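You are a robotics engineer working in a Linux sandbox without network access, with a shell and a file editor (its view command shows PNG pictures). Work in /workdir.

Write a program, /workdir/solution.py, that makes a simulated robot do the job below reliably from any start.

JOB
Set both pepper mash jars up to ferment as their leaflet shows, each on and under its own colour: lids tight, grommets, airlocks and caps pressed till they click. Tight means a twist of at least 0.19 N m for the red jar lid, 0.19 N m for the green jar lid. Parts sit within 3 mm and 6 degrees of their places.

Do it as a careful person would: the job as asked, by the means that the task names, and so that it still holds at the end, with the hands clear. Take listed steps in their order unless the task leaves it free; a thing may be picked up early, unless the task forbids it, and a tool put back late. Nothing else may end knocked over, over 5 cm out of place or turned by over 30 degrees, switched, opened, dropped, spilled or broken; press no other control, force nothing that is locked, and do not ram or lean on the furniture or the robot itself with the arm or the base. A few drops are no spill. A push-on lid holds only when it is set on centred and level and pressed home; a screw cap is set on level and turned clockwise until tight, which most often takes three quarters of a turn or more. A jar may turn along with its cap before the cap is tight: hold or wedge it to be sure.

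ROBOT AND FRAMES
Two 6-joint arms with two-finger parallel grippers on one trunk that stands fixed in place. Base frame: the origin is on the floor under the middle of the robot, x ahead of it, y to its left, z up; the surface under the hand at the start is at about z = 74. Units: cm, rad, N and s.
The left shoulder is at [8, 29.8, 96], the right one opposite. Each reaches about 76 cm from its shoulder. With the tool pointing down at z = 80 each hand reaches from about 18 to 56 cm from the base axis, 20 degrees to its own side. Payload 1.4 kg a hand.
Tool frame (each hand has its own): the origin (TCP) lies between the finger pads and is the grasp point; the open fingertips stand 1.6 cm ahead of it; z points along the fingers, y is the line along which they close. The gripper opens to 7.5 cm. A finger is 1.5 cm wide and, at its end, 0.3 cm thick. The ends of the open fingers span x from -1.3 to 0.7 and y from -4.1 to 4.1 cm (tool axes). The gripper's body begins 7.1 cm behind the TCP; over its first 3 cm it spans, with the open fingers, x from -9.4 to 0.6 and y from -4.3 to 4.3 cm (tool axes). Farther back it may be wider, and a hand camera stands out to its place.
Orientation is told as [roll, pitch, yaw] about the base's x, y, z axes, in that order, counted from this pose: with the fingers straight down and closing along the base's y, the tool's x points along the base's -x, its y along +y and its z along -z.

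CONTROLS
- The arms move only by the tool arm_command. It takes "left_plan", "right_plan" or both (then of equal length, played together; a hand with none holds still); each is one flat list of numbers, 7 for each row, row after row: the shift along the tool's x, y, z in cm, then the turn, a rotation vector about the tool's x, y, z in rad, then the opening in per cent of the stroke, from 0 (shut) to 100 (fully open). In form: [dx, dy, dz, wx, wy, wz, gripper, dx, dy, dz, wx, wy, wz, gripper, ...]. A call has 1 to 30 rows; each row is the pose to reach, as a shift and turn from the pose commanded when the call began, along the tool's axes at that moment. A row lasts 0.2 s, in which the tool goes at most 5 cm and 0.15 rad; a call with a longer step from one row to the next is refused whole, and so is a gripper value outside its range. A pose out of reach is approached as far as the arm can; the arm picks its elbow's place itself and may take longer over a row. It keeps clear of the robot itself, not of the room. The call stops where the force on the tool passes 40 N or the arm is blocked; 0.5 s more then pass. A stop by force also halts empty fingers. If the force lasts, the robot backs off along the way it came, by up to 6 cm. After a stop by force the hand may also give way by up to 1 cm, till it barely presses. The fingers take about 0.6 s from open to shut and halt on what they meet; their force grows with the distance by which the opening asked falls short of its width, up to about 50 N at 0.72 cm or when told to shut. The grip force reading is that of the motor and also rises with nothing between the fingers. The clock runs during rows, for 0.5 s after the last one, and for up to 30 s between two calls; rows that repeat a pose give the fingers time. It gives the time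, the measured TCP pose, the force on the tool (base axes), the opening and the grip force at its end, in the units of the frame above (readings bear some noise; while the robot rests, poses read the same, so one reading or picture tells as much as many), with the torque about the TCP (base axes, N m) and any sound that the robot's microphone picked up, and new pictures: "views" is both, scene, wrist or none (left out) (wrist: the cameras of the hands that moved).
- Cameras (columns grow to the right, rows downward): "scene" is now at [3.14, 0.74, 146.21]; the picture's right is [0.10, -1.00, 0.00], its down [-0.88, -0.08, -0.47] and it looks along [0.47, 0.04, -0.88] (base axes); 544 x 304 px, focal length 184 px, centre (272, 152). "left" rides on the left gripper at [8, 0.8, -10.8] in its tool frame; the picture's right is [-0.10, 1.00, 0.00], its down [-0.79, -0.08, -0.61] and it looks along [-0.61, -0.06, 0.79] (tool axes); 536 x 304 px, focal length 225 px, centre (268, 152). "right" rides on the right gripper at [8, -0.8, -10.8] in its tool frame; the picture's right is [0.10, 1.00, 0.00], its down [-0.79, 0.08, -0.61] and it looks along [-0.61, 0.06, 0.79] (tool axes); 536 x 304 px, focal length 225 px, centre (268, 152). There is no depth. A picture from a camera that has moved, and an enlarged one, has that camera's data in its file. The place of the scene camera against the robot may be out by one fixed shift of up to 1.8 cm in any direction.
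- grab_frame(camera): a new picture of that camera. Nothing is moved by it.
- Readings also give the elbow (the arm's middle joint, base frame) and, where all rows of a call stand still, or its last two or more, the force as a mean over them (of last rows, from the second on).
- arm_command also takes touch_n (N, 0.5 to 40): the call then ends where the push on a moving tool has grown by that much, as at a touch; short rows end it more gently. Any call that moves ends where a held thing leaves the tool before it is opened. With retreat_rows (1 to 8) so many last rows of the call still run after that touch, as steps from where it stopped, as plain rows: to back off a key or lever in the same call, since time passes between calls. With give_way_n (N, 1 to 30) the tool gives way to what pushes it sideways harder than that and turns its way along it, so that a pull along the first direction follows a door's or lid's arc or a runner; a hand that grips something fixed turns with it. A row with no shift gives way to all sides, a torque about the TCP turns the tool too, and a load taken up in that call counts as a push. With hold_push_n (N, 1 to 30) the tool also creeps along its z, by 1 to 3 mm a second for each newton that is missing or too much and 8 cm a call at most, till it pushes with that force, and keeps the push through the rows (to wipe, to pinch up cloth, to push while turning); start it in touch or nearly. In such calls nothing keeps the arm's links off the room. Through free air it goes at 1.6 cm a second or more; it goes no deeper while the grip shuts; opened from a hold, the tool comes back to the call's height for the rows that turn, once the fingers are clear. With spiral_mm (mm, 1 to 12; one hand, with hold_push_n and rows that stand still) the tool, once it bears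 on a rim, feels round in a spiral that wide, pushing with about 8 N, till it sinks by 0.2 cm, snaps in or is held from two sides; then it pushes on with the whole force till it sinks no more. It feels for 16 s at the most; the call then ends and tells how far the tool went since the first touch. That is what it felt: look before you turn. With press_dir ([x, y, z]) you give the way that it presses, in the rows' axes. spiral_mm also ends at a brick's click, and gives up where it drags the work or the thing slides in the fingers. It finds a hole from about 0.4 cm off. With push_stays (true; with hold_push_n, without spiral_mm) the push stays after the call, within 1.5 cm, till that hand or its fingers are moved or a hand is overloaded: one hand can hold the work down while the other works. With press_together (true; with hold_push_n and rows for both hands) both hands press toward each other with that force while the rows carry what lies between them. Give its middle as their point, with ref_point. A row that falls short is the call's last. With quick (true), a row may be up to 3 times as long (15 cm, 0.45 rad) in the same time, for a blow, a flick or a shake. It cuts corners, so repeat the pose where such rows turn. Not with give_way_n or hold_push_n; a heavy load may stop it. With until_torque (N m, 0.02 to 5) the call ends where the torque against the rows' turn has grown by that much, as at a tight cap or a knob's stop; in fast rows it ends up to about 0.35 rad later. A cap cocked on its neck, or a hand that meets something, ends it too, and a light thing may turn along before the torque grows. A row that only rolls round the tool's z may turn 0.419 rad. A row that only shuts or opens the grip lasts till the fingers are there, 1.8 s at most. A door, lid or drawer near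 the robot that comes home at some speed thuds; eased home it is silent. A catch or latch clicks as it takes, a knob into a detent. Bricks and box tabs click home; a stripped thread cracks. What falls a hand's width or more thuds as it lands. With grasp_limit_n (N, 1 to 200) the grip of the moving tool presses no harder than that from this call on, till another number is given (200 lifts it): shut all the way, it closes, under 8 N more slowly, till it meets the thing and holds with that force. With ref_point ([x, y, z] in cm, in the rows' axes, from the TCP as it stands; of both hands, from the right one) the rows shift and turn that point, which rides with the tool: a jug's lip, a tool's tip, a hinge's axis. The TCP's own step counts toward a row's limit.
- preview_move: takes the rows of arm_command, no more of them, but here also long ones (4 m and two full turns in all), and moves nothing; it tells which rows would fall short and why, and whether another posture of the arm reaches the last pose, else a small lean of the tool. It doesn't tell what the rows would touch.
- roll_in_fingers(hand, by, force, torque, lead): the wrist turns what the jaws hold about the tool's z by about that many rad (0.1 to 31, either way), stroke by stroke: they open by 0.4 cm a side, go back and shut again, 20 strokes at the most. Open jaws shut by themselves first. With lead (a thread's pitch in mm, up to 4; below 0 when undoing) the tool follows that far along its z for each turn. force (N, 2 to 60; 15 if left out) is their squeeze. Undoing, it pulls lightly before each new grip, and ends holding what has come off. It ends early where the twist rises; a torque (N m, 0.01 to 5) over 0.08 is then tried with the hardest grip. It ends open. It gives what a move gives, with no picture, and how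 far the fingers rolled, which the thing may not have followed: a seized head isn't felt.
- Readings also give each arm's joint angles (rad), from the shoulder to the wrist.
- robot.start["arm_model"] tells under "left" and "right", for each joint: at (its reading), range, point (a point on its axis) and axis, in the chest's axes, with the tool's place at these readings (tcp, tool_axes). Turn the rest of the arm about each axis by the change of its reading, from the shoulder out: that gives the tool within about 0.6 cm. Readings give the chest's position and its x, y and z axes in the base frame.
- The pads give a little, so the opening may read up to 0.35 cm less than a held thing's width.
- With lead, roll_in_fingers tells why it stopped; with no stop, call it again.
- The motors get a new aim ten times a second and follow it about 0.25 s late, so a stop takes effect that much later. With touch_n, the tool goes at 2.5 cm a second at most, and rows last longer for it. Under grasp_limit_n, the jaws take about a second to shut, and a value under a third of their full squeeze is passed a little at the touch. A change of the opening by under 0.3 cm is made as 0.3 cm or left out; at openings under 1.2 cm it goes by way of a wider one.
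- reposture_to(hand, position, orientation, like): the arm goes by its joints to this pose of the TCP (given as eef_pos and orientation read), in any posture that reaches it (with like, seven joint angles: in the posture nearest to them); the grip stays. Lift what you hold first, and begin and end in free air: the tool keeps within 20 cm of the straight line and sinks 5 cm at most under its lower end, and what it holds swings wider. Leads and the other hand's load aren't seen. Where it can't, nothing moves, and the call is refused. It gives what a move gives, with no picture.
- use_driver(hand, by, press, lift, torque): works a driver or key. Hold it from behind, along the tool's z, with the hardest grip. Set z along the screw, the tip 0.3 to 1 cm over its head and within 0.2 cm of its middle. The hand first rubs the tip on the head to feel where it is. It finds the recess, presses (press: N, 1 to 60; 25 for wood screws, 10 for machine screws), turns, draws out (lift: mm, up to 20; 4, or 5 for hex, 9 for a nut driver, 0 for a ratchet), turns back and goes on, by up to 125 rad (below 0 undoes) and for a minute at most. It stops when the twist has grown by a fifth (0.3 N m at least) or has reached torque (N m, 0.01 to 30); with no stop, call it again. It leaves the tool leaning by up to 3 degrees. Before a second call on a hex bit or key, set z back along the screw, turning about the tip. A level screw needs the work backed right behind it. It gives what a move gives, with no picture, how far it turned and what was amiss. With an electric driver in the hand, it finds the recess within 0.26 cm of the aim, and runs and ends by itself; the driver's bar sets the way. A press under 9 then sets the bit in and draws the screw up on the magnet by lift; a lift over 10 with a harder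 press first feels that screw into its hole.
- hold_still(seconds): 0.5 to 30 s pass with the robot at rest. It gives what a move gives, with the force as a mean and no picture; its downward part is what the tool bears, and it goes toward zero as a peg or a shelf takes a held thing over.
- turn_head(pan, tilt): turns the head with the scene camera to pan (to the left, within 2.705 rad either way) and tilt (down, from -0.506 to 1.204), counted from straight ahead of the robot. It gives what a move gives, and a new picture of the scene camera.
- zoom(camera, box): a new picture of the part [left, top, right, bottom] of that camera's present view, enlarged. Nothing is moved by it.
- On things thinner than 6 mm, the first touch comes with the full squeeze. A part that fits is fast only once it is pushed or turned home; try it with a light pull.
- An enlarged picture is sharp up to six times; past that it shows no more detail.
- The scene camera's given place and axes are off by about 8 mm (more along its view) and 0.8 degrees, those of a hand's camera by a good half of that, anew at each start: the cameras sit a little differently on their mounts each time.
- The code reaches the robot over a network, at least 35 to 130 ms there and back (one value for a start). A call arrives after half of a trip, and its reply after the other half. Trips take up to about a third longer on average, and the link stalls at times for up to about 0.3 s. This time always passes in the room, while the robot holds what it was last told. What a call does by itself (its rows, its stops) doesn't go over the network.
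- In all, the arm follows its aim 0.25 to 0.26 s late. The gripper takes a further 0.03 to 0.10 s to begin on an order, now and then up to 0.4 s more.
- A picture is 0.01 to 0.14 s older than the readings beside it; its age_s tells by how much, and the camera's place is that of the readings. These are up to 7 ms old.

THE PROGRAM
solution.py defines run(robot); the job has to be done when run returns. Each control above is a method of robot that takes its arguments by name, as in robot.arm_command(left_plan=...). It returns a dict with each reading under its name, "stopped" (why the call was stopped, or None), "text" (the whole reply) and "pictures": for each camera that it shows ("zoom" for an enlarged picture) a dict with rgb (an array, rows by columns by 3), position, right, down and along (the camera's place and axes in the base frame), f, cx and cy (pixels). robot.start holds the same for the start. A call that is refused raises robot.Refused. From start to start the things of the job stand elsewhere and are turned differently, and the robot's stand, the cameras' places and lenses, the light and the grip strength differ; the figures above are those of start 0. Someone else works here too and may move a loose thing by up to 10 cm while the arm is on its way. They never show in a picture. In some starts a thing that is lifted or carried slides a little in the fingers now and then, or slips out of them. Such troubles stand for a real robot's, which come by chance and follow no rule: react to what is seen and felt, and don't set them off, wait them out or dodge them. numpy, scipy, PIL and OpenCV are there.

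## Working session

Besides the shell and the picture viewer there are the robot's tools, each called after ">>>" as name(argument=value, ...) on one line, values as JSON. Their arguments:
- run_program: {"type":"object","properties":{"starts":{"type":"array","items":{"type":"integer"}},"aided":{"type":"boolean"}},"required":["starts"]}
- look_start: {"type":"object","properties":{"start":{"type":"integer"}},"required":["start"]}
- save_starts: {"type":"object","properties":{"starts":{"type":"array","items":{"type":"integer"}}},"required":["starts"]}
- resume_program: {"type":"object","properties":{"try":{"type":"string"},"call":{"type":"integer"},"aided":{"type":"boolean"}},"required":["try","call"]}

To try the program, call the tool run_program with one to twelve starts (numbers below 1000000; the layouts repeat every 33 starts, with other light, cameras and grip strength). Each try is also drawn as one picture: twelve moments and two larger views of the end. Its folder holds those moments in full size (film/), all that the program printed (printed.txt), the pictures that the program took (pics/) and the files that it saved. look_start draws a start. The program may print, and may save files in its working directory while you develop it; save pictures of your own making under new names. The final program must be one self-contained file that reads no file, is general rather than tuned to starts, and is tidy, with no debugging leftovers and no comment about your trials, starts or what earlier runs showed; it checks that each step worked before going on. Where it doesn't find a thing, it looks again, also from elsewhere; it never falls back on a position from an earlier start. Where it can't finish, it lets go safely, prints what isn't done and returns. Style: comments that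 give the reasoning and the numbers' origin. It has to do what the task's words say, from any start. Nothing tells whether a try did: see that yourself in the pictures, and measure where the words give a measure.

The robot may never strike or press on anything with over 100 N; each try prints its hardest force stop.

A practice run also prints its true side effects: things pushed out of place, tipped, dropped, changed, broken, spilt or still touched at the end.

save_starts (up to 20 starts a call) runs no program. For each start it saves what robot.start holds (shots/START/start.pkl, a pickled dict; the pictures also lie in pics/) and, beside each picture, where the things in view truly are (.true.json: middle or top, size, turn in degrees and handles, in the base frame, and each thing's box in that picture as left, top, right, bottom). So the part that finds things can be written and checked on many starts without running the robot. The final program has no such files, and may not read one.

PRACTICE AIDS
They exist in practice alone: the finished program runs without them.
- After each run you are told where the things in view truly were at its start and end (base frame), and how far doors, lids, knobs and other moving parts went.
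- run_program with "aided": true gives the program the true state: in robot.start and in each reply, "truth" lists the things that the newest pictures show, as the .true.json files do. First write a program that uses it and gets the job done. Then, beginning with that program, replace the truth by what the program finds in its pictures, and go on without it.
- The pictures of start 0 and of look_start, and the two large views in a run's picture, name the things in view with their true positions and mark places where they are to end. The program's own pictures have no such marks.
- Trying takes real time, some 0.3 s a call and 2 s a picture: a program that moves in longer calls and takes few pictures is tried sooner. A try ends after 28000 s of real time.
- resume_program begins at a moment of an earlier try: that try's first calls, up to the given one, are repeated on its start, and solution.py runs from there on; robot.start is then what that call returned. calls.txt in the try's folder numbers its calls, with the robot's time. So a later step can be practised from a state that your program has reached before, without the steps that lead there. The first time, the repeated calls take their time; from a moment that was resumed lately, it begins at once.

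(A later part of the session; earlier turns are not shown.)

View /workdir/tmp/a.png

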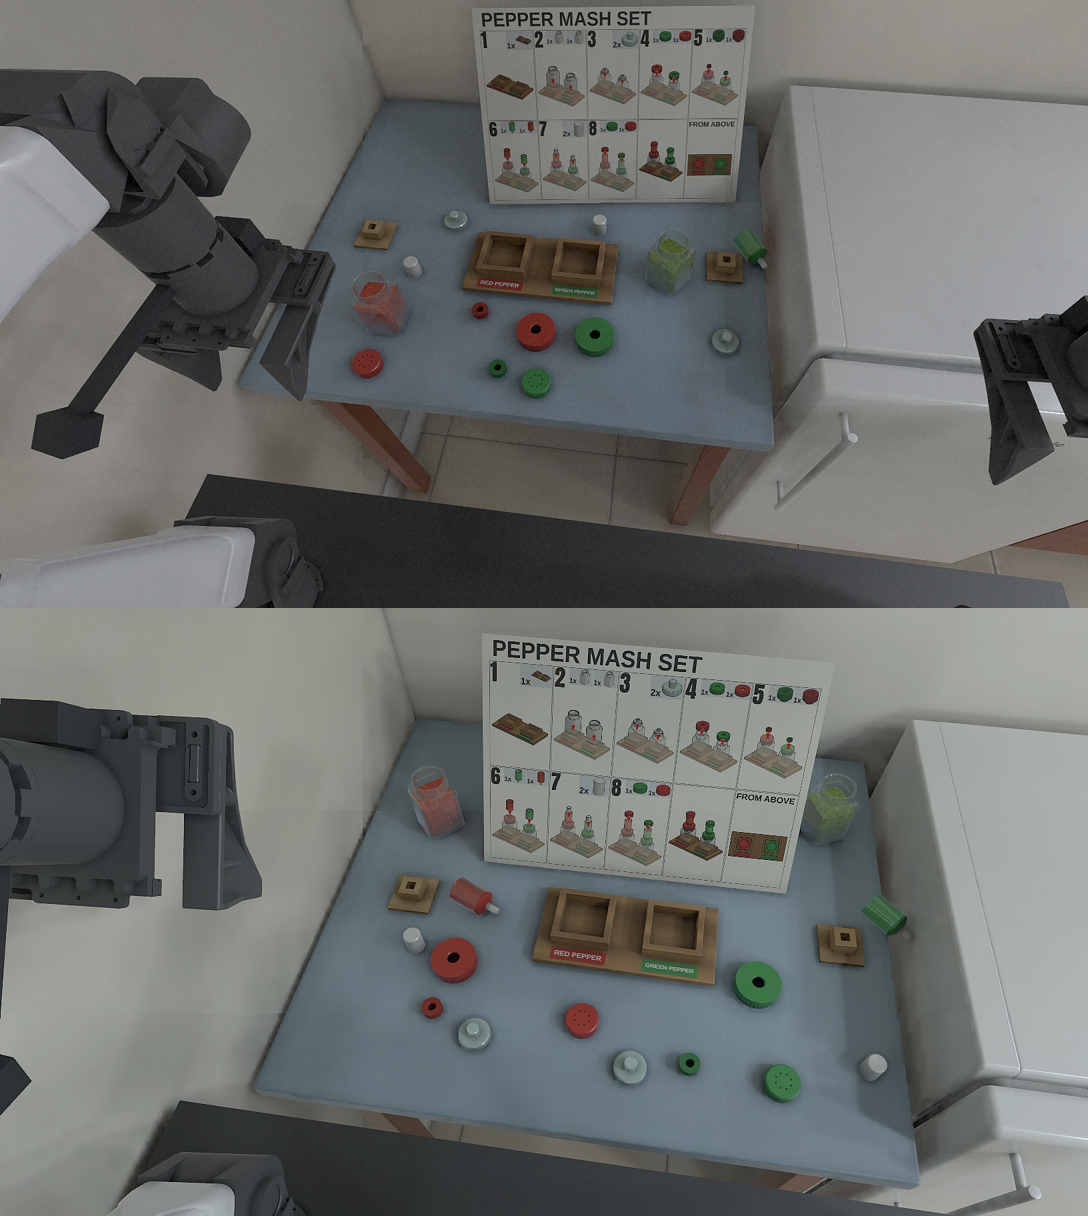

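```bash
cd /workdir; ls; wc -l src/*.py tmp/devtools.py mock.py
```

```text
base0.py
bp.py
dev.py
ex.sh
kin.py
kin0.py
lay.py
mk.sh
mock.py
mont.py
old
ov.py
pics
plot.py
py
rect.py
runs
shots
solution.py
src
start0
tmp
   11 src/a_head.py
  142 src/b_kin.py
  110 src/c_shapes.py
  123 src/d_belief.py
  262 src/e_vision.py
  137 src/f_survey.py
  239 src/g_hand.py
  201 src/h_bench.py
  135 src/i_grips.py
   94 src/j_job.py
  194 src/k_fit.py
   94 tmp/devtools.py
   63 mock.py
 1805 total
```

```bash
cd /workdir; cat src/a_head.py src/b_kin.py src/c_shapes.py src/d_belief.py
```

```text
"""Sets both pepper mash jars up to ferment, in the order of their leaflet.

The scene camera finds the parts. From then on one Kalman filter keeps the poses of all
parts, the cameras' mounts and the errors of the arms' joints, and every picture of a hand
camera corrects it by the edges of the parts' known shapes. Each part is picked up with a
lean of the hand that also reaches its place, or else is first put down nearer.
"""
import cv2
import numpy as np
from scipy.spatial.distance import cdist
from scipy.spatial.transform import Rotation


# ---------------------------------------------------------------------------
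# Rigid poses and the arm's kinematics (cm, rad; poses are 4 x 4 matrices)
# ---------------------------------------------------------------------------

SIDE = {"left": 1, "right": -1}
TOOL_DOWN = np.diag([-1.0, 1.0, -1.0])  # the tool's axes at orientation [0, 0, 0]
UP = np.array([0.0, 0.0, 1.0])

# Link lengths and joint ranges, from robot.start["arm_model"]. The third of the
# seven joints that are read is a dummy and is left out everywhere.
YAW_AXIS = np.array([6.0, 30.0, 96.0])
SHOULDER_OUT, UPPER_ARM, FOREARM, ELBOW_STRAIGHT = 2.0, 26.41, 25.22, 0.24
WRIST_LINK, HAND_LENGTH, HAND_CRANK = 7.40, 16.63, 4.40
JOINT_LOW = np.array([-2.58, -1.53, ELBOW_STRAIGHT, -1.536, 0.035, -2.06])
JOINT_HIGH = np.array([3.01, 2.05, 3.05, 1.536, 3.10, 2.06])


def turn(axis, angle):
    """Rotation matrices about x, y or z (axis 0, 1, 2); angle may be an array."""
    angle = np.asarray(angle, float)
    i, j = (axis + 1) % 3, (axis + 2) % 3
    R = np.zeros(angle.shape + (3, 3))
    R[..., axis, axis] = 1.0
    R[..., i, i] = R[..., j, j] = np.cos(angle)
    R[..., j, i] = np.sin(angle)
    R[..., i, j] = -np.sin(angle)
    return R


def frame(R=np.eye(3), p=(0.0, 0.0, 0.0)):
    R, p = np.asarray(R, float), np.asarray(p, float)
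    M = np.zeros(np.broadcast_shapes(R.shape[:-2], p.shape[:-1]) + (4, 4))
    M[..., :3, :3], M[..., :3, 3], M[..., 3, 3] = R, p, 1.0
    return M


def shift(x=0.0, y=0.0, z=0.0):
    return frame(p=(x, y, z))


def inverse(M):
    Rt = np.swapaxes(M[..., :3, :3], -1, -2)
    return frame(Rt, -(Rt @ M[..., :3, 3:])[..., 0])


def carry(M, points):
    """Points given in the frame M, in M's parent frame."""
    return np.asarray(points, float) @ np.swapaxes(M[..., :3, :3], -1, -2) + (
        M[..., None, :3, 3] if M.ndim > 2 else M[:3, 3])


def rotvec(R):
    return Rotation.from_matrix(R).as_rotvec()


def rotmat(vector):
    return Rotation.from_rotvec(vector).as_matrix()


def unit(v):
    return v / np.maximum(np.linalg.norm(v, axis=-1, keepdims=True), 1e-9)


def wrap(angle, period=2 * np.pi):
    return (angle + period / 2) % period - period / 2


def tool_pose(point, heading=0.0, lean=0.0):
    """The fingers point down and, by lean, towards the heading; they close level."""
    return frame(turn(2, heading) @ turn(1, -np.asarray(lean, float)) @ TOOL_DOWN, point)


def between(A, B, share):
    """Poses on the straight way from A to B."""
    share = np.asarray(share, float)[:, None]
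    return frame(A[:3, :3] @ rotmat(share * rotvec(A[:3, :3].T @ B[:3, :3])),
                 A[:3, 3] + share * (B[:3, 3] - A[:3, 3]))


def links(q, side):
    """Frames of upper arm, forearm, wrist link, roll motor and tool at joint angles q."""
    q = np.asarray(q, float)
    yaw = turn(2, -side * q[..., 0])
    upper = yaw @ turn(1, q[..., 1])
    fore = yaw @ turn(1, q[..., 1] + q[..., 2] - ELBOW_STRAIGHT)
    wrist = yaw @ turn(1, q[..., 1] + q[..., 2] + q[..., 3])
    motor = wrist @ turn(0, -side * (q[..., 4] - np.pi / 2))
    tool = motor @ turn(2, -side * q[..., 5])
    p0 = YAW_AXIS * [1, side, 1] + SHOULDER_OUT * yaw[..., 0]
    p1 = p0 + UPPER_ARM * upper[..., 2]
    p2 = p1 + FOREARM * fore[..., 2]
    p3 = p2 + WRIST_LINK * wrist[..., 2]
    p4 = p3 + HAND_CRANK * tool[..., 0] + HAND_LENGTH * tool[..., 2]
    return [frame(*f) for f in ((upper, p0), (fore, p1), (wrist, p2), (motor, p3), (tool, p4))]


def forward(q, side):
    return links(q, side)[-1]


def solve(M, side):
    """Joint angles (elbow up) for tool poses M, and how far they keep from their limits.

    The margin is in rad; below zero the pose is out of reach.
    """
    R = M[..., :3, :3]
    v = M[..., :3, 3] - HAND_CRANK * R[..., 0] - HAND_LENGTH * R[..., 2] - YAW_AXIS * [1, side, 1]
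    azimuth = np.arctan2(v[..., 1], v[..., 0])
    R = turn(2, -azimuth) @ R
    pitch = np.arctan2(R[..., 0, 2], R[..., 2, 2])
    pitch = wrap(pitch - 2.4) + 2.4
    sideways = -np.arcsin(np.clip(R[..., 1, 2], -1, 1))
    roll = np.arctan2(R[..., 1, 0], R[..., 1, 1])
    out = np.hypot(v[..., 0], v[..., 1]) - SHOULDER_OUT - WRIST_LINK * np.sin(pitch)
    rise = v[..., 2] - WRIST_LINK * np.cos(pitch)
    cosine = (out ** 2 + rise ** 2 - UPPER_ARM ** 2 - FOREARM ** 2) / (2 * UPPER_ARM * FOREARM)
    bend = np.arccos(np.clip(cosine, -1, 1))
    shoulder = np.arctan2(out, rise) - np.arctan2(FOREARM * np.sin(bend), UPPER_ARM + FOREARM * np.cos(bend))
    elbow = bend + ELBOW_STRAIGHT
    q = np.stack([-side * azimuth, shoulder, elbow, pitch - shoulder - elbow,
                  np.pi / 2 - side * sideways, -side * roll], -1)
    margin = np.minimum(q - JOINT_LOW, JOINT_HIGH - q).min(-1)
    return q, np.where(cosine > 1, 1 - cosine, margin)


def jacobian(q, side):
    """Columns: the shift at the base's origin and the turn that each joint gives the tool."""
    upper, fore, wrist, motor, _ = links(q, side)
    axes = np.stack([np.broadcast_to(-side * UP, upper[..., :3, 1].shape), upper[..., :3, 1], fore[..., :3, 1],
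                     wrist[..., :3, 1], -side * wrist[..., :3, 0], -side * motor[..., :3, 2]], -2)
    points = np.stack([np.broadcast_to(YAW_AXIS * [1, side, 1], upper[..., :3, 3].shape)]
                      + [link[..., :3, 3] for link in (upper, fore, wrist, motor, motor)], -2)
    return np.swapaxes(np.concatenate([np.cross(points, axes), axes], -1), -1, -2)


def torques(q, side, point, force, moment=(0.0, 0.0, 0.0)):
    """Joint torques (N m) with which the tool exerts a force at one of its points, and a moment."""
    place = (forward(q, side) @ np.r_[point, 1.0])[..., :3]
    wrench = np.concatenate([np.broadcast_to(force, place.shape), np.cross(place, force) + 100 * np.asarray(moment)], -1)
    return (wrench[..., None, :] @ jacobian(q, side))[..., 0, :] / 100


# ---------------------------------------------------------------------------
# The shapes of the things. Sizes are in cm, measured in close-up pictures.
# A thing's own frame has its origin under its middle, and z points up as it is fitted.
# ---------------------------------------------------------------------------

TABLE_Z = 74.0


class Shape:
    """Edges that show in a picture, and the solids behind them.

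    Edges are rings (radius, height), the outlines of barrels (radius, from, to), and lines
    (point, point). Solids are drums (radius, from, to) and boxes (low corner, high corner).
    Where a thing is of glass, only the boxes of its filling hide edges.
    """

    def __init__(self, rings=(), barrels=(), lines=(), drums=(), boxes=(), filling=None):
        self.rings, self.barrels, self.drums, self.boxes = rings, barrels, drums, boxes
        self.opaque = (drums, boxes) if filling is None else ((), filling)
        self.lines = np.array(lines, float).reshape(-1, 2, 3)
        corners = [(s * r, s * r, z) for r, z0, z1 in drums for s, z in ((-1, z0), (1, z1))]
        corners += [corner for box in boxes for corner in box]
        self.low, self.high = np.min(corners, 0), np.max(corners, 0)
        self.middle = (self.low + self.high) / 2
        self.size = np.linalg.norm(self.high - self.low) / 2

    def distance(self, points):
        """How far points in the shape's frame lie outside it."""
        out, height = np.hypot(points[..., 0], points[..., 1]), points[..., 2]
        beyond = [np.stack([out - r, np.maximum(z0 - height, height - z1)], -1) for r, z0, z1 in self.drums]
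        beyond += [np.maximum(low - points, points - high) for low, high in self.boxes]
        return np.min([np.linalg.norm(np.maximum(b, 0), axis=-1) + np.minimum(b.max(-1), 0) for b in beyond], 0)

    def skin(self):
        """Points round the ends of the solids, which stand for a carried thing."""
        around = np.arange(12) * np.pi / 6
        points = [(r * np.cos(a), r * np.sin(a), z) for r, z0, z1 in self.drums for z in (z0, z1) for a in around]
        for low, high in self.boxes:
            points += list(lattice(low, high))
        return np.array(points)


def lattice(low, high):
    """27 points that fill a box."""
    return np.stack(np.meshgrid(*np.linspace(low, high, 3).T), -1).reshape(-1, 3)


def oblong(x, y, half_x, half_y, z, trim):
    """The four edges of a level rectangle, each shortened by trim at both ends."""
    a, b = half_x - trim, half_y - trim
    return ([((x - a, y + s * half_y, z), (x + a, y + s * half_y, z)) for s in (-1, 1)]
            + [((x + s * half_x, y - b, z), (x + s * half_x, y + b, z)) for s in (-1, 1)])


def block(x, y, half_x, half_y, z0, z1):
    return np.array([(x - half_x, y - half_y, z0), (x + half_x, y + half_y, z1)])


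def finger_shape(side):
    """The outline of one finger as its hand's camera sees it; the pad lies in y = 0."""
    lines = np.array(FINGER_LINES) * [1, side, 1]
    return Shape(lines=lines, boxes=[block(0, side * 0.5, 2.0, 0.5, -3.5, 1.5)], filling=[])


FINGER_LINES = [((-0.67, 0, 1.2), (-1.82, 0, -0.1)), ((-2.15, 0, -0.7), (-3.85, 0, -3.4)),
                ((0.7, 0.23, 1.3), (0.9, 0.46, -0.9)), ((1.0, 0.47, -1.5), (1.25, 1.39, -4.4))]
POCKET_X, POCKET_Y, POCKET_FLOOR = 5.79, 0.57, 1.0
LABEL_Y = -4.26

SHAPES = {
    "stand": Shape(
        lines=oblong(0, 0, 11.5, 5.56, POCKET_FLOOR, 0.3) + oblong(0, 0, 11.42, 5.48, 0, 0.3)
        + [edge for x in (-POCKET_X, POCKET_X) for edge in oblong(x, POCKET_Y, 3.68, 3.68, 3.13, 0.2)
           + oblong(x, POCKET_Y, 2.88, 2.88, 3.13, 0.2) + oblong(x, LABEL_Y, 3.45, 0.87, POCKET_FLOOR, 0.1)],
        boxes=[block(0, 0, 11.43, 5.49, 0, POCKET_FLOOR)]
        + [block(x, POCKET_Y, 3.68, 3.68, 0, 3.13) for x in (-POCKET_X, POCKET_X)]),
    "rack": Shape(
        lines=oblong(0, 0, 2.8, 2.8, 0.44, 0.2) + oblong(0, 0, 1.36, 1.36, 2.32, 0.1)
        + oblong(0, 0, 0.54, 0.54, 2.32, 0.05),
        boxes=[block(0, 0, 2.8, 2.8, 0, 0.44), block(0, 0, 1.36, 1.36, 0, 2.32)]),
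    "jar": Shape(
        rings=[(2.42, 9.12), (2.1, 9.12)], barrels=[(2.42, 7.6, 9.1)],
        lines=oblong(0, 0, 2.55, 2.55, 5.7, 0.4) + oblong(0, 0, 2.55, 2.55, 0.43, 0.4)
        + [((x, y, 1.0), (x, y, 5.5)) for x in (-2.53, 2.53) for y in (-2.53, 2.53)],
        drums=[(2.42, 7.0, 9.15)], boxes=[block(0, 0, 2.8, 2.8, 0, 7.2)],
        filling=[block(0, 0, 2.53, 2.53, 0.43, 5.7)]),
    "weight": Shape(
        rings=[(1.91, 0), (1.91, 0.75), (0.72, 2.12)], barrels=[(1.91, 0, 0.75), (0.72, 0.9, 2.1)],
        drums=[(1.91, 0, 0.77), (0.72, 0, 2.14)]),
    "lid": Shape(
        rings=[(2.8, 1.73), (0.72, 1.73), (2.78, 0)], barrels=[(2.78, 0, 1.73)], drums=[(2.78, 0, 1.73)]),
    "grommet": Shape(
        rings=[(1.19, 1.5), (0.54, 1.5), (1.19, 0.52), (0.71, 0)], barrels=[(1.19, 0.52, 1.5), (0.71, 0, 0.5)],
        drums=[(1.19, 0.52, 1.5), (0.71, 0, 0.6)]),
    "airlock": Shape(
        rings=[(1.69, 2.45), (1.63, 6.7), (0.45, 0.05), (0.83, 1.67)], barrels=[(1.61, 2.5, 6.6), (0.46, 0.1, 1.6)],
        drums=[(1.62, 2.45, 6.7), (0.45, 0, 2.0), (0.83, 1.67, 2.5), (1.3, 2.05, 2.5)]),
    "bell": Shape(
        rings=[(0.96, 2.94), (1.11, 2.78), (1.11, 0)], barrels=[(1.11, 0, 2.78)],
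        drums=[(1.11, 0, 2.78), (0.96, 0, 2.94)]),
    "cap": Shape(
        rings=[(1.85, 1.54), (1.97, 0)], barrels=[(1.97, 0, 1.43)], drums=[(1.97, 0, 1.43), (1.85, 0, 1.54)]),
    "leaflet": Shape(
        lines=[((0, y, 0.5), (0, y, 30.0)) for y in (-21.0, 21.0)] + [((0, -20.5, 0), (0, 20.5, 0))],
        boxes=[block(0.3, 0, 0.3, 21.0, 0, 30.6)]),
    "left finger": finger_shape(1),
    "right finger": finger_shape(-1),
}


# ---------------------------------------------------------------------------
# What is known of the poses, and how well
# ---------------------------------------------------------------------------

def spread(across_cm, up_cm, tilt_deg, yaw_deg):
    """How far a pose may be off: one standard deviation for each part of a nudge."""
    return np.r_[across_cm, across_cm, up_cm, np.radians([tilt_deg, tilt_deg, yaw_deg])]


def nudged(pose, step, pivot):
    """The pose shifted by step[:3] and turned by step[3:] about the pivot."""
    R = rotmat(step[3:])
    return frame(R, pivot + step[:3] - R @ pivot) @ pose


def offset_from(pose, prior, pivot):
    """The step of nudged() that leads from the prior to the pose; pivot is in their own frame."""
    return np.r_[carry(pose, pivot) - carry(prior, pivot), rotvec(pose[:3, :3] @ prior[:3, :3].T)]


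def about(point):
    """Turns a nudge about the base's origin into the same nudge about the point."""
    matrix = np.eye(6)
    matrix[:3, 3:] = np.cross(point, np.eye(3))
    return matrix


class Belief:
    """An iterated Kalman filter. Its members hold their own values; it holds their covariance."""

    def __init__(self):
        self.covariance = np.zeros((0, 0))
        self.members = []

    def enrol(self, member, sigma):
        size = len(self.covariance)
        member.block = slice(size, size + len(sigma))
        self.covariance = np.pad(self.covariance, (0, len(sigma)))
        self.members.append(member)
        self.loosen(member, sigma)

    def loosen(self, member, sigma, keep=1.0):
        """Adds doubt; keep is the share of the old error that lasts."""
        keep = np.broadcast_to(keep, len(sigma))
        self.covariance[member.block] *= keep[:, None]
        self.covariance[:, member.block] *= keep
        self.covariance[member.block, member.block] += np.diag(np.square(sigma))

    def absorb(self, rounds):
        """Takes in one measurement, which a generator makes anew after each step.

        A round gives the slopes of its residuals by the state, the residuals, their weights,
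        and the size from which a residual is taken for a mistake.
        """
        size = len(self.covariance)
        moved, gain = np.zeros(size), np.eye(size)
        for slopes, found, weight, tolerance in rounds:
            step = np.zeros(size)
            for ease in (3.0, 1.5, 1.0, 1.0):
                miss = (found - slopes @ step) / (ease * tolerance)
                weighted = slopes * (weight / (1 + miss ** 2) ** 2)[:, None]
                gain = np.eye(size) + self.covariance @ (weighted.T @ slopes)
                step = np.linalg.solve(gain, self.covariance @ (weighted.T @ found) - moved)
            moved += step
            for member in self.members:
                member.nudge(step[member.block])
        narrowed = np.linalg.solve(gain, self.covariance)
        self.covariance = (narrowed + narrowed.T) / 2


class Node:
    """A pose that rides on a parent: the table, another thing or a hand."""

    def __init__(self, belief, parent, pose, sigma, pivot=(0.0, 0.0, 0.0)):
        self.belief, self.parent, self.pivot = belief, parent, np.asarray(pivot, float)
        self.pose = pose
        belief.enrol(self, sigma)

    @property
    def pose(self):
        return self.parent.pose @ self.local if self.parent else self.local

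    @pose.setter
    def pose(self, pose):
        self.local = inverse(self.parent.pose) @ pose if self.parent else pose

    def put(self, parent, pose, sigma):
        """Starts afresh on another parent; sigma is along the parent's axes."""
        self.parent = parent
        self.pose = pose
        self.belief.loosen(self, sigma, keep=0.0)

    def nudge(self, step):
        if step.any():
            self.local = nudged(self.local, step, carry(self.local, self.pivot))

    def slopes(self):
        """The nudge about the base's origin that a step of the filter's state gives it."""
        slopes = self.parent.slopes() if self.parent else np.zeros((6, len(self.belief.covariance)))
        axes = self.parent.pose[:3, :3] if self.parent else np.eye(3)
        slopes[:, self.block] = about(-carry(self.pose, self.pivot)) @ np.kron(np.eye(2), axes)
        return slopes

    def doubt(self, other):
        """The standard deviation of its place against the other's, at its worst, in cm."""
        slopes = (about(carry(self.pose, self.pivot)) @ (self.slopes() - other.slopes()))[:3]
        return np.sqrt(max(np.linalg.eigvalsh(slopes @ self.belief.covariance @ slopes.T)[-1], 0.0))


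class Thing(Node):
    def __init__(self, parent, kind, colour, pose, sigma):
        self.kind, self.colour, self.shape = kind, colour, SHAPES[kind]
        super().__init__(parent.belief, parent, pose, sigma, self.shape.middle)

    @property
    def name(self):
        return f"{self.colour} {self.kind}" if self.colour else self.kind

    @property
    def middle(self):
        return carry(self.pose, self.pivot)
```

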